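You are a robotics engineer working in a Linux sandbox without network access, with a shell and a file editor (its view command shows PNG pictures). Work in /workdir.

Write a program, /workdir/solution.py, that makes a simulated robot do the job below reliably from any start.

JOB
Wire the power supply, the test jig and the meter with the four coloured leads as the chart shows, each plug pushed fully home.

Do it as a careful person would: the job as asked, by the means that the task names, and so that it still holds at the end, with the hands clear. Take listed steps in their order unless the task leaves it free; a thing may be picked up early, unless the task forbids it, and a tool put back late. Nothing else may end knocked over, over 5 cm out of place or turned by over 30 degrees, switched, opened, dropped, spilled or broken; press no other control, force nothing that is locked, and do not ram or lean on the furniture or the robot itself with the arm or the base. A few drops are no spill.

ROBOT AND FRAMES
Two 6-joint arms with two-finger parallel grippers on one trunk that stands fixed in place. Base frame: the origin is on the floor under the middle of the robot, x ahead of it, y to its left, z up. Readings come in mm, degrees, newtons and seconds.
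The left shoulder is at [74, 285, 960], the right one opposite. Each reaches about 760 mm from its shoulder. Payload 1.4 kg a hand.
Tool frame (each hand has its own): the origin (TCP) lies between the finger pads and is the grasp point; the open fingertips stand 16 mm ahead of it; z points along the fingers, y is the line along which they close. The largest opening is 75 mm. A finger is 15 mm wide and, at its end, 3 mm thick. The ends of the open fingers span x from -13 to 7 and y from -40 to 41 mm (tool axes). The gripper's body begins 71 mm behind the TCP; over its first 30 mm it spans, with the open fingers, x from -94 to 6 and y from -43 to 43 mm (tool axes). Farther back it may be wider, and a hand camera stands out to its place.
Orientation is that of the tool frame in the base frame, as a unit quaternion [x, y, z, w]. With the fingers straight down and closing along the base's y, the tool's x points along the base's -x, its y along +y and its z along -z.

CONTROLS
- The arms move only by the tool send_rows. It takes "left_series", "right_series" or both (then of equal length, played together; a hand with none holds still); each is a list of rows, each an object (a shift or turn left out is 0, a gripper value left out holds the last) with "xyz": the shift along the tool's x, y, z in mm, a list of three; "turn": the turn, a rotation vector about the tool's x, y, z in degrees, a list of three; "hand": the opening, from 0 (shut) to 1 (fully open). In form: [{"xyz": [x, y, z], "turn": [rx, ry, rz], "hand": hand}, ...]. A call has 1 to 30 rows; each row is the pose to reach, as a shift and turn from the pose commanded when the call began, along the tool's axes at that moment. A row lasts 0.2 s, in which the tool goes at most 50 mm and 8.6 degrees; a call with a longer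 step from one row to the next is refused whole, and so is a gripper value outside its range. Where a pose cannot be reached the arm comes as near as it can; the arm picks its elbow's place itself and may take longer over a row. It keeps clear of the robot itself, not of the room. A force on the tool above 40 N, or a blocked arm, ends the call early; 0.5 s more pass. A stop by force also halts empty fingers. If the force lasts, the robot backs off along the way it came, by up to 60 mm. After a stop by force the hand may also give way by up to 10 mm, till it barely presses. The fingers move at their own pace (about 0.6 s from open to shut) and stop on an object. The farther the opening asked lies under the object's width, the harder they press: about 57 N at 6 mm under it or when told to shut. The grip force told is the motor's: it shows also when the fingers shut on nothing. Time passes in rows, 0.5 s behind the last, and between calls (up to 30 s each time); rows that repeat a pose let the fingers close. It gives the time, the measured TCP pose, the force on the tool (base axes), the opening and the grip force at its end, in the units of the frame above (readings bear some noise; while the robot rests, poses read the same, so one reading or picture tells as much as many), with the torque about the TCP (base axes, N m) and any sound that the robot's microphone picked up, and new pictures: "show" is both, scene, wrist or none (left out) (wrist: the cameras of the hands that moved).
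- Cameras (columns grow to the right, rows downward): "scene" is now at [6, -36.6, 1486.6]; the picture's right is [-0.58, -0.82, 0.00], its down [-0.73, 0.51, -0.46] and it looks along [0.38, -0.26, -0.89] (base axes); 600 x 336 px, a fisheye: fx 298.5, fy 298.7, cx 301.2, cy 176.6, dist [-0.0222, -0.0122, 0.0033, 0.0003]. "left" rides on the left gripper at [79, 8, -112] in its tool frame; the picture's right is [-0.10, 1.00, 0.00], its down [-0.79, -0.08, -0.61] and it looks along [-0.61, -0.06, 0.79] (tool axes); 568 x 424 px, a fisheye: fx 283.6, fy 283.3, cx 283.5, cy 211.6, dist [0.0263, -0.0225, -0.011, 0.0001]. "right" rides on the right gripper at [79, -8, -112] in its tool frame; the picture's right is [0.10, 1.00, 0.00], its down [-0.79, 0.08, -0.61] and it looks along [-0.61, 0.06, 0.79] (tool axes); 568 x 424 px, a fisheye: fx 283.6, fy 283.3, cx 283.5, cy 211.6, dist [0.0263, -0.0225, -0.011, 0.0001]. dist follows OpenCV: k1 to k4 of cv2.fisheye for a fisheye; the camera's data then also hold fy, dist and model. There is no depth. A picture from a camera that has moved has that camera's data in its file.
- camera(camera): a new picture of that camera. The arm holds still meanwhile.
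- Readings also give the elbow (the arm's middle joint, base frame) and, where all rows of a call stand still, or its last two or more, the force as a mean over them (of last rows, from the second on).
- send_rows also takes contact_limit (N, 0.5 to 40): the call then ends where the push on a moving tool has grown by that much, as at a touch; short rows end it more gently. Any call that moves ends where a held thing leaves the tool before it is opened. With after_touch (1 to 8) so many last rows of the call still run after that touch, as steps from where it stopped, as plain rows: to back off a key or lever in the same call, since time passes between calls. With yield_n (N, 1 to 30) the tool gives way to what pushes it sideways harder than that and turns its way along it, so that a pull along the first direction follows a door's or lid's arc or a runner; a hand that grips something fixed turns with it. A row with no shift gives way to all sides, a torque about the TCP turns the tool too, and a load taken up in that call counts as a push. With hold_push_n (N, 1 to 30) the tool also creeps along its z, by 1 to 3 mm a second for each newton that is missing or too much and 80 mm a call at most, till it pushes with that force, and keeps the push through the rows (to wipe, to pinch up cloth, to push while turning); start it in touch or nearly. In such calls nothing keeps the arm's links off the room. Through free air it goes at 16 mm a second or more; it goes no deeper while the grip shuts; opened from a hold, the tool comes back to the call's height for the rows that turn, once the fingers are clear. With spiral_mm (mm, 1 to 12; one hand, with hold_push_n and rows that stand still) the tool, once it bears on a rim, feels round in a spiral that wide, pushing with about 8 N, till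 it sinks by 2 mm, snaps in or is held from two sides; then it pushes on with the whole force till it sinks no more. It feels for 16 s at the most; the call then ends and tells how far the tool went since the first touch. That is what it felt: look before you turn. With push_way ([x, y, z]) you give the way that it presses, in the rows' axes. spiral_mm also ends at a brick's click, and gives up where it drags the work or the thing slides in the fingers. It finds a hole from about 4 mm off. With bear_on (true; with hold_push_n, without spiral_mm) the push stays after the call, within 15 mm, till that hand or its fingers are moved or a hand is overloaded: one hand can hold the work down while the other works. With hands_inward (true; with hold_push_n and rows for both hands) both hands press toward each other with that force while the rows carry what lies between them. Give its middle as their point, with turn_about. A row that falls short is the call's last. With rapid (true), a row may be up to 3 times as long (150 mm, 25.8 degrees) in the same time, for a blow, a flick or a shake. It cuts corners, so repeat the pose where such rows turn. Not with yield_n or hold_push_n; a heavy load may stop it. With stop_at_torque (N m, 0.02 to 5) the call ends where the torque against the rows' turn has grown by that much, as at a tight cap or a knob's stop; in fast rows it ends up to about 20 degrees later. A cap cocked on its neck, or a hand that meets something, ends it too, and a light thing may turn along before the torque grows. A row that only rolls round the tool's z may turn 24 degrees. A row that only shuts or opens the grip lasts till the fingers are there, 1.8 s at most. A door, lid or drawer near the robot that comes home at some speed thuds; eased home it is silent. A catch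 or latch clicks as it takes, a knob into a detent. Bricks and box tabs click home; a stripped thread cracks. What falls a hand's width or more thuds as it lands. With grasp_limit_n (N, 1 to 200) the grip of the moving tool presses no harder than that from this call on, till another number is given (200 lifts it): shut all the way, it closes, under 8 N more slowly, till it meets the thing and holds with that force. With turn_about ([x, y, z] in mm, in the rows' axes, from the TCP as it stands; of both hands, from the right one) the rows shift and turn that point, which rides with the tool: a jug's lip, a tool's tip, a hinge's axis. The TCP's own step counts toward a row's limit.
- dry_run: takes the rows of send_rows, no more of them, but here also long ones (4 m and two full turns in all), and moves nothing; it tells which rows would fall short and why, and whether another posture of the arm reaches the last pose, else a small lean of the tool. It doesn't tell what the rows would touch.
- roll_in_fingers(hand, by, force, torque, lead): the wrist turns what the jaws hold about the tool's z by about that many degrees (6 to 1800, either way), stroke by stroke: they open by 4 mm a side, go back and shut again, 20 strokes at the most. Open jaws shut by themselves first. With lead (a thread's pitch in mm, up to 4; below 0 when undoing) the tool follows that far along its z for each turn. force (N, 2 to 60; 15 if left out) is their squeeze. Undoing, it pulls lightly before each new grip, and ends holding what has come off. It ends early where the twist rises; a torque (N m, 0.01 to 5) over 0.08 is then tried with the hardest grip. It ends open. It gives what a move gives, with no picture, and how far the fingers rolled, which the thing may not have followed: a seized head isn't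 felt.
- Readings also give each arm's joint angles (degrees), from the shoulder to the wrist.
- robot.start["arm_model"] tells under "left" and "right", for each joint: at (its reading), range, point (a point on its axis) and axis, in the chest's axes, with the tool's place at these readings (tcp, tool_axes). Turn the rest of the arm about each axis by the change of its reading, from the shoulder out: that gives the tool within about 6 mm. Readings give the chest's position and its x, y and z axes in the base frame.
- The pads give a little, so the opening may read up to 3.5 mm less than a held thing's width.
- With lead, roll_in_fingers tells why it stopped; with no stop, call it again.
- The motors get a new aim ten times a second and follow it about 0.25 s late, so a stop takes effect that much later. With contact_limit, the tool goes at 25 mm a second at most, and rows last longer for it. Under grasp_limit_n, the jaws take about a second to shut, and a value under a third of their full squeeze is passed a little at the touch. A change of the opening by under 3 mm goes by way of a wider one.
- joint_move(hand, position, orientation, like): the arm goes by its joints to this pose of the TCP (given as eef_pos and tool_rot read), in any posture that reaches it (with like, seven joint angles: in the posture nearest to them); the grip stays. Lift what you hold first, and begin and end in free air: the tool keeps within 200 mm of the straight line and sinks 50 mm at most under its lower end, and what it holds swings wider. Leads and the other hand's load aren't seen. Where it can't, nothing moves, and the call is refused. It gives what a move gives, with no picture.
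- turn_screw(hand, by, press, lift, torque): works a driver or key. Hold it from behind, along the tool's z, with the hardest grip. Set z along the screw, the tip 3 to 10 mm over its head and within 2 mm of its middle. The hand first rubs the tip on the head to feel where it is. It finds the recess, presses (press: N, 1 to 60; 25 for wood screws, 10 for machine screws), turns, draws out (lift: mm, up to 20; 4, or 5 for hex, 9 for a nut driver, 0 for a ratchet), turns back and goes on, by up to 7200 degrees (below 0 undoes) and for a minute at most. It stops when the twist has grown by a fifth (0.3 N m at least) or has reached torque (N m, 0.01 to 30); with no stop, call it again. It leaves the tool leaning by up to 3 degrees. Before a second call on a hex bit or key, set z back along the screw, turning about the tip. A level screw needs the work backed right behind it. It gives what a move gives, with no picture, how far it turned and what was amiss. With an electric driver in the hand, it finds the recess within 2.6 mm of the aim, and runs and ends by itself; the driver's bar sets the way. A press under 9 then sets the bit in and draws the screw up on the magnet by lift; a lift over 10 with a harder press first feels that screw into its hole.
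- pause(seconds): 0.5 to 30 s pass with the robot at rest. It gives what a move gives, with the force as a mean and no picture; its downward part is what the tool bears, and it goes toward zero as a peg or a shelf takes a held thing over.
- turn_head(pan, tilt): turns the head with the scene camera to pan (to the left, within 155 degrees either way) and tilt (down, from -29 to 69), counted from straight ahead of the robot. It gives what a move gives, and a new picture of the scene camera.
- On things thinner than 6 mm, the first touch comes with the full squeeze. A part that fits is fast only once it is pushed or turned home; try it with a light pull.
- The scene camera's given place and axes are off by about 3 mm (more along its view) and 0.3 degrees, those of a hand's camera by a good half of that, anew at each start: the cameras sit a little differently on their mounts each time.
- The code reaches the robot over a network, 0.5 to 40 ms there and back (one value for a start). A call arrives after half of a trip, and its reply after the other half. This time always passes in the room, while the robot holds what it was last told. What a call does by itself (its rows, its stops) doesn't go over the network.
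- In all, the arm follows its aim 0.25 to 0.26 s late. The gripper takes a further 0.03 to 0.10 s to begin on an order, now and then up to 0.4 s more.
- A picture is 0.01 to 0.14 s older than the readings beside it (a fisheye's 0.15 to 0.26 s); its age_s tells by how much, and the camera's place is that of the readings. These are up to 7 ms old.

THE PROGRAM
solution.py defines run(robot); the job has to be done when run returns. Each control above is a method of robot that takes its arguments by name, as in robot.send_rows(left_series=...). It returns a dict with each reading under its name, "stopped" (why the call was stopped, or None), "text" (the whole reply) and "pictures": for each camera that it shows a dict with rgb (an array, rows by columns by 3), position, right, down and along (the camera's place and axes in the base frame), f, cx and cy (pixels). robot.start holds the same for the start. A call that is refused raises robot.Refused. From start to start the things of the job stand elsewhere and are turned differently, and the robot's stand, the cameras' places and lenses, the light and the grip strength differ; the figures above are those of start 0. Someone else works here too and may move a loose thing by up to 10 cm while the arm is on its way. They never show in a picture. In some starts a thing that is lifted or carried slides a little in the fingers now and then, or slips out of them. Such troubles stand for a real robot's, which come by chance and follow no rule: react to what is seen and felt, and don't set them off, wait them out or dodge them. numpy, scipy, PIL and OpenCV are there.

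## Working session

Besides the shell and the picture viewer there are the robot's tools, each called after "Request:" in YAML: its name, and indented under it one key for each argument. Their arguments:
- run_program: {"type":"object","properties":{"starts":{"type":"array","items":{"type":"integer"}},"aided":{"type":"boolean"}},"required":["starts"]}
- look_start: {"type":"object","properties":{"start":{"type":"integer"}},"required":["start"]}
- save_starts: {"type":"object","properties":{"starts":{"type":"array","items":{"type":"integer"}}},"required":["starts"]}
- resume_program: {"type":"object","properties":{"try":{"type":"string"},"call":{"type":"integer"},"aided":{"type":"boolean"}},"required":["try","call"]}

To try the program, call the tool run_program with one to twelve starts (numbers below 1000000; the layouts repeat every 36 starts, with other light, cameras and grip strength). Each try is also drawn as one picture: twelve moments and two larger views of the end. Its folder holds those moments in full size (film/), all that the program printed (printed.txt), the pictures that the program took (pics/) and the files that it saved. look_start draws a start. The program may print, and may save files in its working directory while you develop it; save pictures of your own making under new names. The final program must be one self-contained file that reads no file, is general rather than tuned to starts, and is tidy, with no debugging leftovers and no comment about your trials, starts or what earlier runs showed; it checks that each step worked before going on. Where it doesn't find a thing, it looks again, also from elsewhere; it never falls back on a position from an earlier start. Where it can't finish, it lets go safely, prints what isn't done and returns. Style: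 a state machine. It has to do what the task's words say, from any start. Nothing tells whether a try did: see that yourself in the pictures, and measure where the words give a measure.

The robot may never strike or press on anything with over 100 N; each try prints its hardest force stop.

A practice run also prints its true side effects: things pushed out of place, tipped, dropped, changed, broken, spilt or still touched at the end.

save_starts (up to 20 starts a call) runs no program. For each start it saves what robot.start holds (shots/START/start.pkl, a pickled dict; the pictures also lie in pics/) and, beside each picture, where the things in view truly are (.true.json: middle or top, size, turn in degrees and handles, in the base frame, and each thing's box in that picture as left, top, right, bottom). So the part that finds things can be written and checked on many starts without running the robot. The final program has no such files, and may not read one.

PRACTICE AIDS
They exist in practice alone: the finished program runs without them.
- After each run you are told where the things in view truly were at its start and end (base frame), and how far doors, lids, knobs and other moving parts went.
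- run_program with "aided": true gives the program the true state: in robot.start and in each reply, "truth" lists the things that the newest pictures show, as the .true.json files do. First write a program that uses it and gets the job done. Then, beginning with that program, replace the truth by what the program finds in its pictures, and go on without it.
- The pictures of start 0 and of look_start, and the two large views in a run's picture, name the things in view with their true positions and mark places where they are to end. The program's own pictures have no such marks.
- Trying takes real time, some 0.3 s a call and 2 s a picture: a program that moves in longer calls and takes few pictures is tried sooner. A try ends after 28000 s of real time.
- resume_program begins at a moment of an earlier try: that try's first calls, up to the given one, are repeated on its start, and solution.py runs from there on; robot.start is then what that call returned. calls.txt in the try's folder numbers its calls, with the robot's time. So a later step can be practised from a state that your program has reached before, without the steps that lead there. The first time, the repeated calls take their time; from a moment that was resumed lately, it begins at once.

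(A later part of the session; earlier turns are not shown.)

```bash
cd /workdir; cat src/35_held.py src/37_seat.py src/40_arm.py
```

```text
def held_edges():
    """The outline of a held plug in its own hand's camera: points, tangents and the ways into plug or finger.

    The edges are the top, the bottom, the two sides and, above the plug, the two sides of the gap between the fingers.
    """
    shares = np.linspace(-0.7, 0.7, 8)[:, None] * HALF_WIDTH
    corners = np.array([-0.8, -0.7, -0.6, -0.5, 0.5, 0.6, 0.7, 0.8])[:, None] * HALF_WIDTH
    rear, top, side = -BODY_LENGTH * EX, HALF_WIDTH * EZ, HALF_WIDTH * EY
    flank, gap = rear - 0.5 * top + 0.5 * shares * EZ, 1.5 * top + 0.3 * shares * EZ
    edges = ((top + shares * EY, EY, -EZ), (rear - top + corners * EY, EY, EZ),
             (flank + side, EZ, -EY), (flank - side, EZ, EY), (gap + side, EZ, EY), (gap - side, EZ, -EY))
    return tuple(np.array(column) for column in zip(*edges))


HELD_POINTS, HELD_TANGENTS, HELD_INWARD = held_edges()
HELD_PIVOT = np.array([5.0 - BODY_LENGTH, 0.0, 0.0])


def slid(pose, change):
    """A plug's pose after it has slid sideways and upward by so many mm and nosed down by so many degrees."""
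    turn = rot(math.radians(change[2]) * EY)
    return pose @ Pose(HELD_PIVOT - turn @ HELD_PIVOT + (0.0, change[0], change[1]), turn)


def held_outline(view, pose):
    """For each edge of a held plug: its pixels, its inward normals and how the pixels move as the plug slides."""
    points, shape = HELD_POINTS.reshape(-1, 3), HELD_POINTS.shape[:2] + (2,)
    tangents, inward = (np.repeat(ways, shape[1], axis=0) @ pose.R.T for ways in (HELD_TANGENTS, HELD_INWARD))
    pixels, normals = edge_normals(view, pose(points), tangents, inward)
    effects = np.array([view.project(slid(pose, change)(points)) - pixels for change in np.eye(3)])
    return pixels.reshape(shape), normals.reshape(shape), effects.reshape((3,) + shape)


def fit_held(view, colour, guess, sigma):
    """The pose of the plug between the fingers, near a guess, and how clearly its top and bottom show."""
    maps = colour_maps(view)
    image = maps[colour] + 0.3 * maps["black"]
    trials = np.stack(np.meshgrid(*(np.linspace(-3, 3, count) for count in (13, 25, 25))), axis=-1).reshape(-1, 3)
    pixels, normals, effects = held_outline(view, guess)
    places = pixels + np.tensordot(trials * sigma, effects, 1)
    contrast = sample(image, places + 1.5 * normals) - sample(image, places - 1.5 * normals)
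    merits = np.sqrt(np.clip(contrast, 0, 0.8)).mean(axis=2)
    best = (merits.sum(axis=1) - 0.015 * (trials ** 2).sum(axis=1)).argmax()
    pose = slid(guess, trials[best] * sigma)

    pixels, normals, effects = held_outline(view, pose)
    offsets = np.arange(-4, 4.1, 0.25)
    lines = pixels[:4, :, None] + offsets[:, None] * normals[:4, :, None]
    profiles = np.array([sample(layer, lines).mean(axis=1) for layer in np.moveaxis(view.rgb, -1, 0)])
    steepness = np.linalg.norm(gaussian_filter1d(profiles, 2.8, axis=2, order=1), axis=0)
    found = offsets[np.where(np.abs(offsets) < 1.6, steepness, 0).argmax(axis=1)]
    weights = np.minimum(merits[best, :4] / 0.5, 1.0) ** 2 / 0.3
    effects = (effects * normals).sum(axis=3).mean(axis=2).T[:4]
    change = np.linalg.lstsq(np.vstack([effects * weights[:, None], np.diag(1 / np.array([0.3, 0.4, 1.5]))]),
                             np.r_[found * weights, 0, 0, 0], rcond=None)[0]
    return slid(pose, change), merits[best]


def seat_gap(view, socket, roll):
    """How far a plug stands out from its home, by the white of the ring that shows over it in a view from above.

    An empty socket gives the ring's whole height, and a hidden ring gives None.
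    """
    heights, across = np.arange(13.0, -13.0, -0.25), np.array([-4.0, -3.0, 3.0, 4.0])
    centre = socket_at(socket) + HOME * EX
    pixels = view.project(centre + heights[:, None, None] * EZ + across[:, None] * EY)
    white = sample(np.maximum(view.rgb.min(axis=2) - 0.25 * np.ptp(view.rgb, axis=2), 0), pixels).mean(axis=1)
    peak = np.where(np.abs(heights - 6) < 3.5, white, 0).argmax()
    floor = white[peak:].min()
    if not (view.located and view.shows(pixels).all() and white[peak] > 1.3 * floor + 4):
        return None
    edge = heights[peak + np.argmax(white[peak:] < 0.6 * floor + 0.4 * white[peak])]
    top = (HALF_WIDTH - 3.5 * abs(math.sin(roll)) * (abs(roll) > 0.5)) / math.cos(roll)
    sight = view.pose.p - centre
    return (top - edge) * -sight[0] / sight[2]


# --------------------------------------------------------------------------- the arms

JOINTS = [0, 1, 3, 4, 5, 6]    # the readings list a third joint that never turns
FULL_OPENING = 75.0
STIFFNESS = np.array([80e3, 80e3, 80e3, 10e3, 10e3, 10e3])    # N mm to a radian
FINGER = np.array([(9, 0, 19), (9, 7, 19), (-4, 0, 19), (-11, 0, 8), (-58, 0, -38), (9, 26, -45), (9, 26, -70)], float)
LEAST_ELBOW = math.radians(40)    # a straighter arm is not where its readings say
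BODY_ROOM = 21.0    # mm that the hand keeps from the trunk
ROW_MM, ROW_ANGLE, MAX_ROWS = 45.0, math.radians(8.0), 30


def tool_axes(heading, lean):
    """Tool axes with the fingers leaning forward from straight down toward a heading, both in radians."""
    return rot(heading * EZ) @ rot(-lean * EY) @ np.diag([-1.0, 1.0, -1.0])


def raised(pose, height):
    return pose.shifted(height * EZ)


class Chain:
    """The kinematics of one arm as its motors read it, in the base frame."""

    def __init__(self, start, side):
        model = start["arm_model"][side]
        chest = Pose(start["chest position"], orthonormal(np.array(start["chest axes"], float).T))
        self.home = np.radians(model["at"])[JOINTS]
        self.limits = np.radians(model["range"])[JOINTS]
        self.points = chest(model["point"])[JOINTS]
        self.axes = unit(np.array(model["axis"], float)[JOINTS] @ chest.R.T)
        self.tool = chest @ Pose(model["tcp"], orthonormal(np.array(model["tool_axes"], float).T))

    def forward(self, joints):
        """The tool's pose and its Jacobian."""
        link, axes, points = Pose(), [], []
        for axis, point, angle in zip(self.axes, self.points, joints - self.home):
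            axes.append(link.R @ axis)
            points.append(link(point))
            turn = rot(axis * angle)
            link = link @ Pose(point - turn @ point, turn)
        tool = link @ self.tool
        return tool, np.vstack([np.cross(axes, tool.p - np.array(points)).T, np.array(axes).T])

    def clip(self, joints):
        return np.clip(joints, self.limits[:, 0] + 0.05, self.limits[:, 1] - 0.05)

    def inverse(self, goal, joints):
        weight = np.repeat([1.0, 200.0], 3)
        for _ in range(30):
            tool, jacobian = self.forward(joints)
            jacobian = jacobian * weight[:, None]
            step = np.linalg.solve(jacobian.T @ jacobian + 4 * np.eye(6), jacobian.T @ (weight * tool.step_to(goal)))
            largest = np.abs(step).max()
            joints = joints + step * min(1.0, 0.3 / max(largest, 1e-9))
            if largest < 1e-5:
                break
        return joints


class Friction:
    """Estimates, joint by joint, how far the command must lead the joint for it to move either way."""

    GAIN = 0.04

    def __init__(self):
        self.bias = np.radians([0.0, -0.2, -0.2, -0.12, 0.0, 0.0])
        self.band = np.radians([0.38, 1.38, 0.98, 0.9, 0.75, 0.66])

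    def lead(self, ways):
        return self.bias + ways * self.band

    def learn(self, ways, lag):
        """Takes in the lag after a free move that ended with the joints going these ways."""
        surprise = np.abs(ways) * np.clip(lag - self.lead(ways), -0.5 * self.band, 0.5 * self.band)
        self.bias = self.bias + self.GAIN * surprise
        self.band = self.band + self.GAIN * surprise * ways


class Arm:
    """One arm, steered in the bench frame by a model that every hand picture of the fronts corrects.

    The model's errors are: joint zeros, joint play, the arm's mount and the tool's mount.
    """

    DOUBT = np.r_[np.radians([2.0] * 6), np.radians([0.15] + [0.06] * 5), spread(8.0, 0.5), spread(4.0, 1.5)]
    SCATTER = spread(0.5, (0.1, 0.15, 0.1))

    def __init__(self, link, side):
        self.link, self.side = link, side
        self.sign = 1.0 if side == "left" else -1.0
        self.chain = Chain(link.reply, side)
        self.friction = Friction()
        self.bench = Pose()
        self.errors = np.zeros(24)
        self.covariance = np.diag(self.DOUBT ** 2)
        self.slack = np.zeros(6)
        self.middle = 0.0    # where the fingers meet along the y of the tool, as its camera has it
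        self.joints = self._read_joints()
        self.command, self.adrift, self.parked = self.reading, False, False
        self.mount = self.reading.inv() @ View(link.reply["pictures"][side]).told

    # ---- readings

    def told(self, name):
        return self.link.reply[f"{self.side}_{name}"]

    @property
    def reading(self):
        return Pose(self.told("eef_pos"), Rotation.from_quat(self.told("tool_rot")).as_matrix())

    @property
    def other(self):
        return next(arm for arm in self.link.arms if arm is not self)

    @property
    def lag(self):
        return self.chain.inverse(self.command, self.joints) - self.joints

    def _read_joints(self):
        return self.chain.inverse(self.reading, np.radians(self.told("joint angles"))[JOINTS])

    def refresh(self):
        joints = self._read_joints()
        play = np.maximum(self.errors[6:12], math.radians(0.05))
        self.slack = np.clip(self.slack + (joints - self.joints) / play, -1, 1)
        self.joints = joints

    # ---- the corrected model

    def true_pose(self, joints, slack=0.0, errors=None):
        errors = self.errors if errors is None else errors
        tool, _ = self.chain.forward(joints + errors[:6] - slack * errors[6:12])
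        return Pose().moved(errors[12:18]) @ self.bench.inv() @ tool @ Pose().moved(errors[18:])

    @property
    def pose(self):
        return self.true_pose(self.joints, self.slack)

    def joints_for(self, pose, near=None):
        errors = self.errors
        tool = self.bench @ Pose().moved(errors[12:18]).inv() @ pose @ Pose().moved(errors[18:]).inv()
        return self.chain.inverse(tool, (self.joints if near is None else near) + errors[:6]) - errors[:6]

    def look(self):
        """A hand picture with the camera's pose as found from the fronts, or else as the model has it."""
        view = View(self.link.call("camera", camera=self.side)["pictures"][self.side])
        view.pose = self.pose @ self.mount
        probe = 1e-3 * self.DOUBT
        jacobian = np.stack([view.pose.step_to(self.true_pose(self.joints, self.slack, self.errors + d) @ self.mount)
                             for d in np.diag(probe)], axis=1) / probe
        doubt = jacobian @ self.covariance @ jacobian.T + np.diag(self.SCATTER ** 2)
        sigma = np.sqrt(np.diag(doubt))
        fix = None
        if sigma[:3].max() < 2.0:
            fix = track_fronts(view, view.pose, view.pose, 2 * sigma)
        if fix is None or fix.ring_points < 40 or not fix.sound:
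            fix = locate_hand_camera(view, sigma + spread(2.0, 0.5))
        view.located = fix is not None
        if view.located:
            noise = np.linalg.inv(fix.information + np.diag(spread(30.0, 10.0) ** -2.0))
            surprise = view.pose.step_to(fix.pose)
            weighted = np.linalg.solve(doubt + noise, surprise)
            gain = self.covariance @ jacobian.T
            self.errors = self.errors + gain @ weighted
            self.covariance = (self.covariance - gain @ np.linalg.solve(doubt + noise, gain.T)
                               + np.diag((0.01 * self.DOUBT) ** 2))
            view.pose = view.pose.moved(doubt @ weighted)
        view.tool = view.pose @ self.mount.inv()
        for side in (-1, 1):
            view.block(view.tool((FINGER + self.told("opening") / 2 * EY) * [1, side, 1]))
        return view

    # ---- moving

    def rows(self, commands):
        steps = [self.command.inv() @ command for command in commands]
        return [{"xyz": step.p.tolist(), "turn": np.degrees(rotvec(step.R)).tolist()} for step in steps]

    def reaches(self, poses, spare=4.0):
        """Whether the arm can go through these poses with so many degrees to spare in each joint.

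        The other arm makes room for that.
        """
        away = self.bench(poses[0].p) - self.chain.points[0]
        joints = np.r_[math.atan2(away[1], away[0]) * self.chain.axes[0, 2], np.radians([40, 80, 40, 90, 0])]
        commands = []
        for pose in poses:
            joints = self.joints_for(pose, joints)
            room = np.abs(joints[:, None] - self.chain.limits).min() * (self.chain.clip(joints) == joints).all()
            if room < math.radians(spare) or np.linalg.norm(self.true_pose(joints).p - pose.p) > 1.0:
                return False
            if joints[2] < LEAST_ELBOW:
                return False
            commands.append(self.chain.forward(joints)[0])
        commands += [command.shifted(-(BODY_ROOM + spare) * EX) for command in commands]
        self.other.park()
        return "fall short" not in self.link.call("dry_run", **{f"{self.side}_series": self.rows(commands)})["text"]

    def send(self, commands, opening=None, **options):
        """Plays commanded poses, given in the base frame. Tells whether they ran to their end."""
        steps = []
        for goal in commands:
            last = steps[-1] if steps else self.command
            step = last.step_to(goal)
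            count = math.ceil(max(np.linalg.norm(step[:3]) / ROW_MM, np.linalg.norm(step[3:]) / ROW_ANGLE, 1e-6))
            steps += [last.moved(step * k / count) for k in range(1, count + 1)]
        for first in range(0, len(steps), MAX_ROWS):
            batch = steps[first:first + MAX_ROWS]
            rows = self.rows(batch)
            if opening is not None:
                rows = [dict(row, hand=opening / FULL_OPENING) for row in rows]
            reply = self.link.call("send_rows", **{f"{self.side}_series": rows}, **options)
            self.command = batch[-1]
            if reply["stopped"]:
                for arm in self.link.arms:
                    arm.command, arm.adrift = arm.reading, True
                return False
            if "out of reach" in reply["text"]:
                self.command, self.adrift = self.reading, True
                return False
        return True

    def follow(self, path, opening=None, rest=2, free=True, **options):
        """Takes the joints along a path. The command leads each joint by its friction."""
        steps = np.diff([self.joints] + list(path), axis=0)
        ways = np.zeros_like(steps)
        ahead = np.cumsum(steps[::-1], axis=0)[::-1]
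        for k in range(len(steps)):
            window = ahead[k] - (ahead[k + 4] if k + 4 < len(steps) else 0)
            ways[k] = np.where(np.abs(window) > math.radians(0.03), np.sign(window), ways[k - 1])
        leads = [self.friction.lead(way) for way in ways]
        aims = [joints + lead for joints, lead in zip(path, leads)]
        change = leads[0] - self.lag
        if np.abs(change).max() > math.radians(0.3):
            slack = np.clip(change, -0.3 * self.friction.band, 0.3 * self.friction.band)
            aims = [self.joints + leads[0] - slack, (self.joints + aims[0] + leads[0] - slack) / 2] + aims
        done = self.send([self.chain.forward(aim)[0] for aim in aims + aims[-1:] * rest], opening, **options)
        if done and free and rest and not self.adrift:
            travel = np.where(ways == ways[-1], steps, 0).sum(axis=0)
            self.friction.learn(ways[-1] * (np.abs(travel) > math.radians(0.5)), self.lag)
        return done

    def route(self, poses, speed):
        """Joint angles, row by row, along straight lines through these poses, easing off at the end."""
        poses = [self.pose] + list(poses)
        steps = [a.step_to(b) for a, b in zip(poses, poses[1:])]
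        lengths = [max(np.linalg.norm(step[:3]), 400 * np.linalg.norm(step[3:]), 1e-6) for step in steps]
        marks = np.r_[0, np.cumsum(lengths)]
        places, stride = [marks[-1]], min(0.2 * speed, marks[-1] / 8, 4.0)
        while places[0] > 1.3 * stride:
            places.insert(0, places[0] - stride)
            stride = min(0.2 * speed, 2 * stride)
        path = []
        for place in places:
            k = min(np.searchsorted(marks, place), len(steps)) - 1
            pose = poses[k].moved(steps[k] * (place - marks[k]) / lengths[k])
            path.append(self.chain.clip(self.joints_for(pose, path[-1] if path else None)))
        return path

    def go(self, *poses, speed=150.0, **options):
        """Moves the tool along straight lines through poses in the bench frame, at speed mm a second."""
        path = self.route(poses, speed)
        slack, last = self.slack, self.joints - self.slack * self.errors[6:12]
        for k, joints in enumerate(path):
            slack = np.where(np.abs(joints - last) > math.radians(0.004), np.sign(joints - last), slack)
            path[k], last = joints + slack * self.errors[6:12], joints
        return self.follow(path, **options)

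    def park(self):
        """Takes the empty hand up and aside, out of the way of the other arm and of the head's view."""
        if not self.parked:
            rest = self.bench.inv() @ Pose((200.0, self.sign * 520.0, 1000.0), tool_axes(self.sign * 0.8, 0.0))
            climb = rest.p[2] - 110 - self.pose.p[2]
            if climb > 10:
                self.go(raised(self.pose, climb))
            self.go(rest, speed=200)
            self.recover()
            self.parked = True

    def travel(self, pose, **options):
        """Takes the empty hand to a pose by way of the free air above it."""
        self.other.park()
        way = [raised(end, 110 - end.p[2]) for end in (self.pose, pose) if end.p[2] < 70]
        self.parked = False
        done = self.go(*way, pose, speed=180, **options)
        self.recover()
        return done

    def lower_to(self, goal, play=1.8, tries=4):
        """Comes down onto a pose; after a miss it rises a little and comes down again with the miss allowed for."""
        allowance, ahead = np.zeros(3), unit(np.cross(goal.R[:, 1], EZ))
        for attempt in range(tries):
            if attempt:
                self.go(goal.shifted(allowance + 12 * EZ), speed=30, free=False)
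            if not self.go(goal.shifted(allowance), speed=25, free=False):
                return False
            miss = self.pose.p - goal.p
            excess = (np.abs([miss @ ahead, miss @ goal.R[:, 1], miss[2]]) / (2.5, play, 1.8)).max()
            if excess < 1:
                break
            allowance = np.clip(allowance - 0.6 * miss, (-5, -5, -2.5), 5)
        return excess < 2.5

    def jacobian(self, point):
        """How a point of the tool and the tool's axes move in the bench frame with each joint."""
        tool, jacobian = self.chain.forward(self.joints + self.errors[:6])
        jacobian[:3] += np.cross(jacobian[3:].T, tool.R @ point).T
        return np.vstack([self.bench.R.T @ jacobian[:3], self.bench.R.T @ jacobian[3:]])

    def load(self, force, point):
        """How far the command must lead the joints for a point of the tool to push with this force."""
        return self.jacobian(point)[:3].T @ force / STIFFNESS

    def press(self, point, force, advance, axes):
        """Pushes along the bench's x with a point of the tool, ready to follow by advance mm, and keeps these axes."""
        ways = np.sign(np.linalg.solve(self.jacobian(point), np.r_[advance, np.zeros(5)]))
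        aim = (self.joints_for(Pose(self.pose.p + advance * EX, axes))
               + self.friction.lead(ways) + self.load(force * EX, point))
        now = self.joints + self.lag
        count = 3 + int(np.abs(aim - now).max() / math.radians(3))
        shares = np.minimum(np.arange(1, count + 3) / count, 1.0)
        return self.send([self.chain.forward(now + share * (aim - now))[0] for share in shares])

    def grip(self, opening, rows=4):
        for _ in range(2):
            if self.send([self.command] * rows, opening):
                break

    def recover(self):
        """Makes the commanded pose known again after a call that fell short; the hand has to be in free air."""
        if self.adrift:
            pose = self.reading
            try:
                self.link.call("joint_move", hand=self.side, position=pose.p.tolist(),
                               orientation=Rotation.from_matrix(pose.R).as_quat().tolist())
                self.command, self.adrift = pose, False
            except self.link.robot.Refused:
                pass


class Link:
    """The way to the robot; it keeps the newest readings and counts the plugs' sounds."""

    def __init__(self, robot):
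        self.robot, self.reply = robot, robot.start
        self.sounds = collections.Counter()
        self.arms = [Arm(self, side) for side in ("left", "right")]

    def call(self, name, **arguments):
        reply = getattr(self.robot, name)(**arguments)
        if "left_eef_pos" in reply:
            self.reply = reply
            self.sounds.update(sound for sound in ("snap", "pop") if sound in str(reply.get("heard")))
            for arm in self.arms:
                arm.refresh()
        return reply
```

```bash
cd /workdir; cat src/50_job.py
```

```text
# --------------------------------------------------------------------------- the job

WIRING = {"black": ("0 V", "IN -"), "red": ("24 V", "IN +"), "blue": ("C", "COM"), "yellow": ("A", "VOLT")}
ROLL = {"24 V": math.radians(42), "COM": math.radians(42)}    # the hand leans aside from the knobs over these
HOME_GAP = 0.4        # a plug that stands out less than this is home, even if it was not heard to snap in
LOOSE_GAP = 2.5       # one that stands out more is not home, even if it was
EMPTY_GAP = 10.0
LEAD_SPAN = 270.0     # how far a plug may be set down from the socket that holds its twin
GRIP = Pose((-BODY_LENGTH - 1.5, 0.0, 10.8), tool_axes(0.0, math.radians(48)))    # the tool in the plug's frame
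FLAT_GRIP = Pose((-BODY_LENGTH - 3.5, 0.0, 8.5), tool_axes(0.0, math.radians(54)))
PINCH_PLACES = ((-13.0, HALF_WIDTH), (-6.0, HALF_WIDTH), (-20.0, HALF_WIDTH),     # along the plug, and its half width
                (-36.0, 3.5), (-47.0, 2.5), (-58.0, 2.5), (10.0, 2.0))
PINCH_AXES = [(heading, math.radians(lean), math.radians(roll))
              for roll in (0, 25, -25) for lean in (10, -12, 28, 45) for heading in (0.0, math.pi)]
PINCH_OPENING = 2.5    # firm on a plug, gentle on its lead
BESIDE_PLUG, WIDE_OF_PLUG = lanes(-44, 14, 9.5, 14.5), lanes(-44, 14, 9.5, 21)
AROUND_PLUG, BEHIND_PLUG = lanes(-52, 20, 0.5, 22), lanes(-80, -26, 0.5, 12)
HAND = np.array([(x, side * y, z) for side in (-1, 1) for x, y, z in (
    (7, 15, 16), (-13, 15, 10), (-35, 22, -14), (-58, 30, -38), (-99, 30, -50), (-94, 43, -71), (-45, 43, -71),
    (6, 43, -71), (50, 28, -100), (100, 32, -100), (100, 32, -135), (-142, 35, -144), (-10, 35, -210))], float)
AIM_POINT = np.array([-4.5, 0.2, 0.8])    # for the pin's tip, in the socket's frame
SIDESTEPS = ((0, 0), (0, -0.8), (0, 0), (1.0, -0.5), (-1.0, -0.5), (0, 1.3), (0, -2.0), (1.7, 0.5), (-1.7, 0.5))


def mouth_of(socket):
    """The frame of a plug whose body's front stands in the plane of the fronts before this socket."""
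    return Pose(socket_at(socket), rot(ROLL.get(socket, 0.0) * EX))


def overheads(point, eye):
    """Tool poses from which a camera at this eye looks down on a point of the bench, the steepest first."""
    for lean, tilt, height in ((-8, 12, 140), (0, 17, 125), (10, 25, 105), (15, 33, 85), (22, 43, 70), (32, 52, 55)):
        axes = tool_axes(0.0, math.radians(lean))
        ahead, _, up = axes @ eye
        behind = (height + up) * math.tan(math.radians(tilt)) + ahead
        yield Pose((min(point[0], -50.0) - behind, point[1], height), axes)


def pinch_at(along, heading, lean, roll):
    """A steep grip with the fingertips at the bench, in the plug's frame."""
    height = 7 * abs(math.sin(lean)) + 12 * abs(math.sin(roll)) - HALF_WIDTH
    return Pose((along, 0.0, height), rot(roll * EX) @ tool_axes(heading, lean)) @ Pose(-16 * EZ)


def keeps_clear(pose):
    """Whether a hand at this pose stays off the instruments and the things beside them."""
    x, y, z = pose(HAND).T
    beside = np.abs(y) > 400
    return not ((x > np.where(beside, -35, -20)) & (z < np.where(beside, 75, 135))).any()


class State(enum.Enum):
    (START, CALIBRATE, SURVEY, SEARCH, CHOOSE, AIM, SHIFT, GRASP, CLEAR, LIFT, MEASURE, APPROACH, CATCH, PRESS,
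     WITHDRAW, PUT_DOWN, RELEASE, CHECK, REGRASP, INSPECT, FAULT, FINISH, DONE) = range(23)


class Job:
    """Wires one plug at a time. Each state is a method that does its step, checks it and names the next state."""

    def __init__(self, robot):
        self.link = Link(robot)
        self.bench = None
        self.seated, self.latched, self.stuck = set(), set(), set()
        self.regrasps = collections.Counter()
        self.inspected = {}    # for each socket, how many plugs had been heard to come loose by its last look
        self.loose = {}
        self.setbacks = []
        self.rounds = collections.Counter()    # visits of each state in all
        self.tries = collections.Counter()     # and for the plug in hand
        self.colour = self.socket = self.arm = self.plug = self.view = self.mouth = self.caught = self.held = self.gap = None
        self.allowance = self.seen = np.zeros(3)

    def run(self):
        state = State.START
        while state is not State.DONE:
            try:
                state = self.step(state)
            except (self.link.robot.Refused, np.linalg.LinAlgError) as error:
                print(f"{state.name} failed: {error}")
                state = State.DONE if state is State.FINISH else State.FAULT

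    def step(self, state):
        self.rounds[state] += 1
        self.tries[state] += 1
        return getattr(self, state.name.lower())()

    # ---- helpers

    def open_sockets(self, colour):
        return [name for name in WIRING[colour] if name not in self.seated | self.stuck]

    def setback(self, why):
        print(f"{self.colour} plug for {self.socket}: {why}")
        self.setbacks.append((self.colour, self.plug(BODY_CENTRE)))

    def setbacks_at(self, colour, plug):
        return sum(other == colour and np.linalg.norm(place - plug(BODY_CENTRE)) < 30 for other, place in self.setbacks)

    def arms_by_side(self, point):
        return sorted(self.link.arms, key=lambda arm: -arm.sign * self.bench(point)[1])

    def park(self):
        for arm in self.link.arms:
            arm.park()

    def look_from(self, arms, poses):
        """Yields each of these arms and its picture from each of the poses that it reaches."""
        for arm in arms:
            for pose in poses(arm):
                if keeps_clear(pose) and arm.reaches([pose]) and arm.travel(pose, opening=30):
                    yield arm, arm.look()

    def look_down(self, point, arms):
        return next(self.look_from(arms, lambda arm: overheads(point, arm.mount.p)), (None, None))

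    def gap_at(self, socket, arms, enough):
        """How far the plug in a socket stands out, or None if that cannot be seen. A bad result gets a second look."""
        place = socket_at(socket)
        poses = [Pose(place + shift, tool_axes(0.0, math.radians(lean)))
                 for shift, lean in (((-75, 0, 75), 10), ((-85, 0, 50), 20), ((-95, 0, 35), 30))]
        gaps = []
        for _, view in self.look_from(arms, lambda arm: poses):
            gap = seat_gap(view, socket, ROLL.get(socket, 0.0))
            gaps += [] if gap is None else [gap]
            if len(gaps) == 2 or min(gaps, default=math.inf) < enough:
                break
        return min(gaps, default=None)

    def head_view(self, pan=0.0, tilt=55.0):
        return View(self.link.call("turn_head", pan=pan, tilt=tilt)["pictures"]["scene"])

    def plugs_in(self, view, colour, least):
        return [plug for score, plug in find_plugs(view, colour, self.bench) if score > least]

    def can_serve(self, arm):
        return arm.reaches([self.mouth @ GRIP.shifted((-70.0, 0.0, 50.0)), self.mouth @ GRIP.shifted(20 * EX)])

    def can_take(self, arm, plug, spare=4.0):
        poses = [raised(plug @ GRIP, height) for height in (90, 45, 0)]
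        return all(map(keeps_clear, poses)) and arm.reaches(poses, spare)

    def leads(self, spared=None):
        return lead_map(self.view, spared) * (self.view.blind == 0)

    def clutter(self, leads, pose, points):
        """How many of these points about a plug's pose are under some lead in the last picture from above."""
        return sample(leads, self.view.project(pose(points))).sum()

    def holding(self):
        return abs(self.arm.told("opening") - 2 * HALF_WIDTH) < 1.5

    def poised(self, tip):
        """The tool's pose that puts the held pin's tip at this place in the socket's frame."""
        return self.mouth @ Pose(np.asarray(tip) - PIN_TIP) @ self.held.inv()

    def tip(self, tool):
        """Where the held pin's tip is in the socket's frame."""
        return (self.mouth.inv() @ tool @ self.held)(PIN_TIP)

    def lean_on(self, force, advance):
        return self.arm.press(self.held(PIN_TIP), force, advance, self.poised(np.zeros(3)).R)

    def let_go(self, arm, opening):
        arm.grip(opening)
        arm.go(raised(arm.pose, 60), speed=80, free=False)
        arm.recover()

    def give_up(self, arm, opening, why):
        """Ends a failed try at a lying plug."""
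        self.setback(why)
        self.let_go(arm, opening)
        return State.AIM if self.setbacks_at(self.colour, self.plug) % 2 else State.SURVEY

    def back_off(self):
        """Opens the fingers and draws them away from a plug in its socket."""
        arm = self.arm
        arm.grip(28)
        arm.go(*(arm.pose.shifted(self.mouth.R @ way) for way in ((-20, 0, 14), (-35, 0, 70))), speed=60, free=False)

    # ---- states: getting the bearings

    def start(self):
        self.park()
        for pan, tilt in ((0, 55), (0, 47), (12, 58), (-12, 58), (0, 64)):
            self.bench = locate_bench(self.head_view(pan, tilt))
            if self.bench is not None:
                for arm in self.link.arms:
                    arm.bench = self.bench
                return State.CALIBRATE
        print("The instruments were not found.")
        return State.FINISH

    def calibrate(self):
        for arm in self.link.arms:
            fixes = 0
            for x, y, z, heading, lean in ((-150, 200, 130, 0, 30), (-110, 130, 90, 12, 45), (-120, 190, 80, -12, 45),
                                           (-140, 100, 140, 0, 30), (-130, 260, 110, -10, 35), (-130, 60, 90, 0, 40)):
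                axes = tool_axes(math.radians(arm.sign * heading), math.radians(lean))
                arm.travel(Pose((x, arm.sign * y, z), axes))
                fixes += arm.look().located
                if fixes == 3:
                    break
            if fixes == 0:
                print(f"The {arm.side} hand's camera does not find the instruments.")
                return State.FINISH
        return State.SURVEY

    def survey(self):
        colours = [colour for colour in WIRING if self.open_sockets(colour)]
        if not colours:
            return State.INSPECT
        if self.rounds[State.SURVEY] > 30:
            return State.INSPECT
        self.park()
        view = self.head_view()
        view.pose = self.bench.inv() @ view.told
        self.loose = {}
        for colour in colours:
            plugs = [plug for plug in self.plugs_in(view, colour, 0.28) if self.setbacks_at(colour, plug) < 4]
            self.loose[colour] = plugs[:len(self.open_sockets(colour))]
        return State.CHOOSE if any(self.loose.values()) else State.SEARCH

    def search(self):
        if self.rounds[State.SEARCH] > 4:
            return State.INSPECT
        colours = [colour for colour in WIRING if self.open_sockets(colour)]
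        middle = np.mean([SOCKET_Y[name] for colour in colours for name in WIRING[colour]])
        places = [np.array([x, y, 0.0]) for x in (-60, -150, -240) for y in (-480, -290, -100, 100, 290, 480)]
        for place in sorted(places, key=lambda place: abs(place[1] - middle)):
            _, view = self.look_down(place, self.arms_by_side(place))
            if view is not None:
                self.loose = {colour: self.plugs_in(view, colour, 0.42)[:1] for colour in colours}
                if any(self.loose.values()):
                    return State.CHOOSE
        return State.SURVEY

    def choose(self):
        options = []
        for colour, plugs in self.loose.items():
            sockets = self.open_sockets(colour)
            plugs = sorted(plugs, key=lambda plug: -plug.p[1])
            if len(plugs) == 1:
                sockets = sorted(sockets, key=lambda name: abs(SOCKET_Y[name] - plugs[0].p[1]))
            for plug, socket in zip(plugs, sockets):
                span = max((np.linalg.norm(twin.p - socket_at(socket)) for twin in plugs if twin is not plug), default=0)
                cost = list(WIRING).index(colour) - span / 1000 - 5 * (len(sockets) == 1)
                options.append((cost + 4 * self.setbacks_at(colour, plug), colour, socket, plug))
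        _, self.colour, self.socket, self.plug = min(options, key=lambda option: option[0])
        self.mouth = mouth_of(self.socket)
        self.arm = self.arms_by_side((self.plug.p + self.mouth.p) / 2)[0]
        self.tries.clear()
        return State.AIM

    # ---- states: taking a plug

    def aim(self):
        centre = self.plug(BODY_CENTRE)
        arms = sorted(self.link.arms, key=lambda arm: arm is not self.arm)
        arm, self.view = self.look_down(centre, arms) if self.tries[State.AIM] <= 8 else (None, None)
        if arm is None:
            self.setback("not reached")
            return State.SURVEY
        plugs = [plug for plug in self.plugs_in(self.view, self.colour, 0.38)
                 if np.linalg.norm(plug(BODY_CENTRE) - centre) < 70]
        if not plugs:
            self.setback("not where it was seen")
            return State.SURVEY
        self.plug = laid_flat(fit_plug(self.view, self.colour, plugs[0], spread((3, 3, 0.7), (3, 3, 6)))[0])
        if np.linalg.norm(self.plug(BODY_CENTRE) - centre) > 30:
            return State.AIM
        self.view.block(self.plug(BODY_BOUNDS))
        covered = self.clutter(self.leads(), self.plug, BESIDE_PLUG) > 14
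        if covered and self.tries[State.SHIFT] < 3:
            return State.SHIFT
        for self.arm in arms:
            if self.can_serve(self.arm) and self.can_take(self.arm, self.plug):
                return State.GRASP
        self.arm = arm
        return State.SHIFT

    def shifts(self):
        """Ways to bring the plug to a better place, the best first: where to pinch it, how high to lift, where to."""
        plug, leads, others = self.plug, self.leads(), self.leads(self.colour)
        covered = self.clutter(leads, plug, BESIDE_PLUG) > 14
        if covered:
            spots = [plug @ Pose((x, y, 0.0)) for x in (-65, -45, -20, 0, 20, 45, 65) for y in (-40, -20, 0, 20, 40)]
        else:
            headings = np.r_[heading_of(plug), np.radians(np.arange(-80, 81, 20))]
            spots = [lying(x, y, heading) for x in (-60, -85, -110, -135, -160)
                     for y in plug.p[1] + np.arange(-180, 181, 30) for heading in headings]
        anchors = [socket_at(name) for name in WIRING[self.colour] if name not in self.open_sockets(self.colour)]
        limit = max([LEAD_SPAN] + [np.linalg.norm(plug.p - anchor) + 20 for anchor in anchors])
        options = []
        for spot in spots:
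            if all(np.linalg.norm(spot.p - anchor) < limit for anchor in anchors) and \
                    on_bench(spot([[25, 0, 0], [-60, 0, 0]]), self.bench).all():
                step = plug.step_to(spot)
                cost = self.clutter(others, spot, AROUND_PLUG) + 0.2 * np.linalg.norm(step[:2]) + 60 * abs(step[5])
                cost += 0.5 * max(360 - self.bench(spot.p)[0], 0)
                for along, half in PINCH_PLACES:
                    fingers = lanes(along - 10, along + 10, half + 3, half + 11)
                    risk = 3 * self.clutter(leads, plug, fingers) + 12 * (half < HALF_WIDTH) + 0.1 * abs(along + 13)
                    if covered:
                        risk += sum(self.clutter(others, plug.moved(share * step), fingers) for share in (0.3, 0.6, 1))
                    options.append((cost + risk, along, half, spot))
        return covered, [option[1:] for option in sorted(options, key=lambda option: option[0])]

    def plan_shift(self):
        """The best of these ways that an arm can take: the arm, its grip and opening, the lift and the new place."""
        covered, options = self.shifts()
        lift = 2.0 if covered else 45.0
        arms = sorted(self.link.arms, key=lambda arm: arm is not self.arm)

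        @functools.cache
        def pinchable(arm, along, axes):
            pose = self.plug @ pinch_at(along, *axes)
            return keeps_clear(pose) and arm.reaches([raised(pose, 70), pose])

        @functools.cache
        def takeable(spot):
            return covered or any(self.can_take(arm, spot, 9.0) and self.can_serve(arm) for arm in arms)

        for (along, half, spot), arm, axes in itertools.product(options, arms, PINCH_AXES):
            if (half > 3 or not axes[2]) and pinchable(arm, along, axes):
                grip = pinch_at(along, *axes)
                way = [raised(self.plug @ grip, lift), raised(spot @ grip, lift), spot @ grip]
                if keeps_clear(way[-1]) and takeable(spot) and arm.reaches(way):
                    return arm, grip, 2 * half + 12, lift, spot
        return None

    def shift(self):
        """Moves a plug out from under another lead, or to where it can be taken from behind."""
        plan = self.plan_shift()
        if plan is None:
            self.setback("out of reach")
            return State.SURVEY
        arm, grip, opening, lift, spot = plan
        if not arm.travel(raised(self.plug @ grip, 18), opening=opening):
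            return self.give_up(arm, opening, "the way to it is blocked")
        plug, share = fit_plug(arm.look(), self.colour, self.plug, spread((2, 3, 1), (2, 2, 3)), (7, 4, 2))
        if share > 0.5:
            self.plug = laid_flat(plug)
        begin, end = self.plug @ grip, spot @ grip
        if not arm.lower_to(begin):
            return self.give_up(arm, opening, "the way down is blocked")
        arm.grip(PINCH_OPENING, rows=6)
        arm.go(raised(begin, lift), raised(end, lift), raised(end, 1.0), speed=70, free=False)
        self.let_go(arm, opening)
        self.plug = spot
        return State.AIM

    def grasp(self):
        arm, grip = self.arm, Pose(-self.arm.middle * EY) @ GRIP
        opening, play = (30, 4.0) if self.clutter(self.leads(), self.plug, WIDE_OF_PLUG) < 10 else (21, 1.8)
        crossed = self.clutter(self.leads(self.colour), self.plug, BEHIND_PLUG) > 30
        if not arm.travel(raised(self.plug @ grip, 18), opening=opening):
            return self.give_up(arm, opening, "the way to it is blocked")
        plug, share = fit_plug(arm.look(), self.colour, self.plug, spread((0.7, 3, 2), (2, 2, 3)), (7, 4, 2))
        if share < 0.4:
            return State.AIM
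        self.plug = laid_flat(plug)
        if not arm.lower_to(raised(self.plug @ grip, np.clip(plug.p[2] - HALF_WIDTH, -1.5, 2.5)), play):
            return self.give_up(arm, opening, "the way down is blocked")
        arm.grip(0, rows=6)
        x, _, z = (GRIP @ arm.pose.inv() @ plug).p
        if not self.holding() or abs(x) > 7 or z < -7:
            return self.give_up(arm, opening, "not caught well")
        self.held = self.caught = GRIP.inv() @ Pose((x, arm.middle, z))
        return State.CLEAR if crossed else State.LIFT

    def clear(self):
        """Draws the plug forward along the bench, so that a lead lying across its sleeve is not lifted with it."""
        arm = self.arm
        for length in (55, 40, 25, 12):
            pose = arm.pose.shifted(length * self.plug.R[:, 0] + 5 * EZ)
            if (pose @ self.held)(PIN_TIP)[0] < -20 and keeps_clear(pose) and arm.reaches([pose, raised(pose, 60)]):
                arm.go(raised(arm.pose, 4), pose, speed=40, free=False)
                break
        return State.LIFT

    def lift(self):
        if self.arm.go(raised(self.arm.pose, 60), speed=60, free=False) and self.holding():
            return State.MEASURE
        self.setback("not lifted")
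        return State.PUT_DOWN

    # ---- states: plugging it in

    def measure(self):
        """Finds how the plug sits in the fingers, seen against the bare bench before its socket."""
        arm, aside = self.arm, 25.0 * (self.tries[State.MEASURE] % 3 - 1)
        nose_down = Pose(socket_at(self.socket) + (-100.0, aside, 8.0), rot(math.radians(28) * EY))
        stand = nose_down @ Pose(-PIN_TIP) @ GRIP
        if not (arm.go(raised(stand, 15), stand, speed=100) and self.holding()):
            self.setback("not carried to its socket")
            return State.PUT_DOWN
        view = arm.look()
        pose, _ = fit_held(view, self.colour, view.tool @ self.caught, np.array([0.9, 1.5, 3.5]))
        self.held = view.tool.inv() @ pose
        arm.middle = self.held.p[1]
        arm.go(self.poised((-35.0, 0.0, 1.5)), speed=80)
        arm.look()
        self.allowance = -0.8 * EZ
        return State.APPROACH

    def approach(self):
        arm = self.arm
        if self.tries[State.APPROACH] > 30:
            self.setback("the hole was not found")
            return State.PUT_DOWN
        aim = AIM_POINT + (0, *SIDESTEPS[self.tries[State.CATCH] % len(SIDESTEPS)])
        done = arm.go(self.poised(aim + self.allowance - 11 * EX), speed=30, free=False)
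        if not (done and arm.go(self.poised(aim + self.allowance), speed=15) and self.holding()):
            self.setback("slipped")
            return State.PUT_DOWN
        self.seen = self.tip(arm.look().tool)
        miss = self.seen - aim
        if (np.abs(miss[1:]) < np.array([0.8, 1.1]) + 0.04 * min(self.tries[State.APPROACH], 10)).all():
            return State.CATCH
        self.allowance = np.clip(self.allowance - 0.5 * miss, -3, 3)
        return State.APPROACH

    def catch(self):
        arm = self.arm
        arm.go(self.poised((6.0, *(self.seen + self.allowance)[1:])), speed=10, free=False)
        if self.holding() and self.tip(arm.pose)[2] > -2.2:
            return State.PRESS
        return State.WITHDRAW

    def press(self):
        snaps, depths = self.link.sounds["snap"], []
        for force in (3, 6, 8, 10, 12, 14, 16, 18, 20, 22):
            pushed = self.lean_on(force, 2.0)
            depth, _, height = self.tip(self.arm.pose)
            depths.append(depth)
            if self.link.sounds["snap"] > snaps:
                self.latched.add(self.socket)
                self.lean_on(10.0, 2.0)
                self.lean_on(2.0, 0.0)
                return State.RELEASE
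            beside_hole = force >= 10 and depth < min(depths[0] + 4, 13)
            if not pushed or height < -3.5 or beside_hole:
                break
        self.lean_on(0.0, 0.0)
        return State.RELEASE if self.tip(self.arm.pose)[0] > 10 else State.WITHDRAW

    def withdraw(self):
        arm = self.arm
        for force in (-2, -4, -6):
            if self.holding() and self.tip(arm.pose)[0] > 5:
                self.lean_on(force, -2.0)
        if not self.holding() or self.tip(arm.pose)[0] > 7:
            self.lean_on(0.0, 0.0)
            return State.RELEASE
        arm.go(self.poised((-30.0, 0.0, 1.5)), speed=30, free=False)
        if self.tries[State.CATCH] >= len(SIDESTEPS):
            self.setback("the hole was not found")
            return State.PUT_DOWN
        return State.APPROACH if self.tries[State.CATCH] % 2 else State.MEASURE

    def put_down(self):
        arm = self.arm
        if arm.told("opening") > 2:
            x, y, _ = (arm.pose @ self.held).p
            spot = lying(min(x, -80.0), y, 0.0) @ GRIP
            arm.go(raised(spot, SOCKET_HEIGHT), raised(spot, 4.0), speed=60, free=False)
        arm.grip(28)
        arm.go(arm.pose.shifted((-10.0, 0.0, 70.0)), speed=80, free=False)
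        return State.SURVEY

    def release(self):
        self.back_off()
        return State.CHECK

    def check(self):
        latched = self.socket in self.latched
        limit = LOOSE_GAP if latched else HOME_GAP
        self.gap = self.gap_at(self.socket, sorted(self.link.arms, key=lambda arm: arm is not self.arm), limit)
        if latched if self.gap is None else self.gap < limit:
            self.seated.add(self.socket)
            return State.SURVEY
        return State.REGRASP

    def regrasp(self):
        """Takes hold again of a plug that stands in its socket but is not home."""
        arm, out = self.arm, self.gap or 0.0
        if out > LOOSE_GAP:
            self.latched.discard(self.socket)
        if out > EMPTY_GAP:
            self.setback("not in its socket")
            return State.SURVEY
        self.regrasps[self.socket] += 1
        if self.regrasps[self.socket] > 3:
            self.stuck.add(self.socket)
            return State.SURVEY
        self.held = self.caught = FLAT_GRIP.inv() @ Pose(arm.middle * EY)
        grip = self.poised((PIN_LENGTH + HOME - out, 0.0, 0.0))
        arm.travel(grip.shifted(self.mouth.R @ (-30, 0, 25)), opening=28)
        arm.look()
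        arm.go(grip.shifted(self.mouth.R @ (-10, 0, 8)), grip, speed=25, free=False)
        arm.grip(0, rows=6)
        return State.PRESS if arm.told("opening") > 9 else State.RELEASE

    # ---- states: ending

    def inspect(self):
        """Looks at each plug once more. If one was heard to come loose, each is also pressed once more."""
        pops = self.link.sounds["pop"]
        due = [(colour, socket) for colour, sockets in WIRING.items() for socket in sockets
               if socket in self.seated and self.inspected.get(socket) != pops]
        if not due or self.rounds[State.INSPECT] > 30:
            return State.FINISH
        self.colour, self.socket = due[0]
        self.inspected[self.socket] = pops
        self.mouth, arms = mouth_of(self.socket), self.arms_by_side(socket_at(self.socket))
        self.gap = self.gap_at(self.socket, arms, LOOSE_GAP)
        if not pops and (self.gap or 0.0) < LOOSE_GAP:
            return State.INSPECT
        self.seated.remove(self.socket)
        self.arm = arms[0]
        self.tries.clear()
        return State.REGRASP

    def fault(self):
        if self.bench is None or self.rounds[State.FAULT] > 4:
            return State.FINISH
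        return State.PUT_DOWN if self.held is not None and self.holding() else State.SURVEY

    def finish(self):
        for colour, sockets in WIRING.items():
            for socket in sockets:
                if socket not in self.seated:
                    print(f"Not done: the {colour} lead is not home in {socket}.")
        for arm in self.link.arms:
            if arm.told("opening") < 20:
                arm.grip(28)
        self.park()
        return State.DONE


def run(robot):
    Job(robot).run()
```

```bash
cd /workdir; cat dev/mk.sh dev/trace.py; cat dev/sum.py; ls; df -h . | tail -1; ls tries 2>/dev/null | tail -30
```

```text
#!/bin/bash
cd /workdir; cat src/[0-9]*.py dev/hook.py "$@" > solution.py; python3 -m py_compile solution.py
import time as _time, traceback as _tb, builtins as _b
_out=open('trace.txt','w')
def say(*a): _b.print(*a,file=_out,flush=True)
def print(*a): say('>>>',*a); _b.print(*a)
_J=[None]
def _f(x,n=1): return '['+' '.join('%.*f'%(n,v) for v in np.ravel(x))+']'
def _truth(job):
    for n,k,r in LOG[::-1]:
        if r.get('truth'): return r['truth']
    return []
_step=Job.step
def _step2(self,state):
    _J[0]=self; i0=len(LOG); t0=_time.process_time()
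    say('==',state.name,self.colour,self.socket,self.arm and self.arm.side,'i',i0)
    nxt=_step(self,state)
    for i in range(i0,len(LOG)):
        n,k,r=LOG[i]; r['job']=dict(seated=set(self.seated),latched=set(self.latched),sounds=dict(self.link.sounds),state=state.name,colour=self.colour,socket=self.socket,held=self.held and (self.held.p,self.held.R),plug=self.plug and (self.plug.p,self.plug.R))
        if n in('send_rows','joint_move'):
            ex=[l[:150] for l in r['text'].split('\n') if not l.startswith(('left_','right_','chest','head','t:','stops so','left joints','right joints','heard: snap'))]
            if ex: say('   !',i,ex)
    a=self.arm
    if state.name=='SURVEY': say('   loose',{c:[_f(np.r_[p.p[:2],math.degrees(heading_of(p))],0) for p in ps] for c,ps in self.loose.items()})
    if state.name=='AIM' and self.view is not None: say('   clutter %.0f'%self.clutter(self.leads(),self.plug,BESIDE_PLUG),'behind %.0f'%self.clutter(self.leads(self.colour),self.plug,BEHIND_PLUG),'lean %.0f'%math.degrees(math.asin(self.view.tool.R[0,2])))
    if state.name=='SHIFT': say('   shifted to',_f(np.r_[self.plug.p[:2],math.degrees(heading_of(self.plug))],0))
    if state.name=='START': say('   bench',self.bench and self.bench.p)
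    if state.name in('APPROACH','CATCH','PRESS'): say('   tip',_f(self.tip(a.pose)),'seen',_f(getattr(self,'seen',0)),'open',a.told('opening'))
    if state.name=='GRASP' and self.held: say('   held',_f((GRIP@self.held).p),'open',a.told('opening'))
    return nxt
Job.step=_step2
_fp=fit_plug
def fit_plug(vs,c,P,*a,**k):
    Q,s=_fp(vs,c,P,*a,**k); d=P.inv()@Q
    say('   fit_plug',c,_f(Q.p),'hd %.0f'%math.degrees(heading_of(Q)),'d',_f(d.p),_f(np.degrees(rotvec(d.R))),'share %.2f'%s,'loc',vs.located); note(P=(Q.p,Q.R),c=c); return Q,s
_fh=fit_held
def fit_held(v,c,P,*a,**k):
    o=_fh(v,c,P,*a,**k); d=P.inv()@o[0]
    say('   fit_held',c,'tip',_f(d(PIN_TIP)-PIN_TIP),'pitch %.1f'%np.degrees(rotvec(d.R))[1],_f(o[1],2),'loc',v.located); note(P=(o[0].p,o[0].R),c=c); return o
_fps=find_plugs
def find_plugs(v,c,b):
    o=_fps(v,c,b); say('   find',c,' '.join('%.2f'%s+_f(np.r_[p.p[:2],math.degrees(heading_of(p))],0) for s,p in o[:5])); return o
_press=Arm.press
def _press2(self,p,F,*a):
    ok=_press(self,p,F,*a); say('     F',F,ok,_f(_J[0].tip(self.pose)),self.link.reply.get('heard','')); return ok
Arm.press=_press2
_look3=Arm.look
def _look4(self,*a,**k):
    before=self.pose; v=_look3(self,*a,**k); j=_J[0]
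    say('     look',len(LOG)-1,v.located,_f(before.step_to(v.tool)*[1,1,1,57.3,57.3,57.3]),('tip '+_f(j.tip(v.tool))) if j.held and j.mouth and j.holding() else ''); return v
Arm.look=_look4
_sg=seat_gap
def seat_gap(v,s,r):
    g=_sg(v,s,r); say('   gap',s,g if g is None else round(float(g),1),v.located); note(socket=s); return g
_lt=Arm.lower_to
def _lt2(self,goal,*a,**k):
    i=len(LOG); ok=_lt(self,goal,*a,**k); say('   lower',ok,len(LOG)-i,_f(self.pose.p-goal.p)); return ok
Arm.lower_to=_lt2
def run(robot):
    try: Job(robot).run()
    except Exception: say(_tb.format_exc()); raise
    finally: savelog()
import sys,glob,re
AB=dict(START='',CALIBRATE='',SURVEY='\n    ',SEARCH='SEARCH ',CHOOSE='',AIM='a',GRASP='g',CLEAR='C',LIFT='',SHIFT=' SHIFT ',MEASURE='m',APPROACH='p',CATCH='c',PRESS='P',RELEASE='r',CHECK='k',REGRASP=' REGRASP ',PUT_DOWN=' PUTDOWN ',WITHDRAW='W',INSPECT=' I',FINISH=' F')
for d in sorted(sum((glob.glob(f'/workdir/runs/{a}*') for a in sys.argv[1:]),[]),key=lambda d:(d.split('_start')[0],int(d.split('_start')[1]))):
    try: T=open(d+'/trace.txt').read().split('\n')
    except FileNotFoundError: print(d,'no trace'); continue
    out=''; prev=None
    for l in T:
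        if l.startswith('=='):
            w=l.split(); s=w[1]
            if prev=='CHOOSE': out+='%s>%s(%s)@%s '%(w[2][:3],''.join(w[3:-3]),w[-3][0],w[-1])
            out+=AB.get(s,' '+s+' '); prev=s
        elif l.startswith('>>>'): out+=' «'+l[4:].split(': ')[-1]+'» '
        elif l.startswith('   !') and 'joints allow' not in l: out+=' !'+re.sub(r"[\[\]'\"]",'',l[5:70])+' '
        elif 'Traceback' in l: out+=' CRASH '+T[-3]
        elif l.startswith('     look') and 'False' in l: out+='?'
    print(d.split('/')[-1],' | '.join(x.strip() for x in out.split('\n') if x.strip()))
__pycache__
bak
dev
pics
runs
shots
solution.py
src
start0
v
/dev/vda        252G  6.8G   75G   9% /
```

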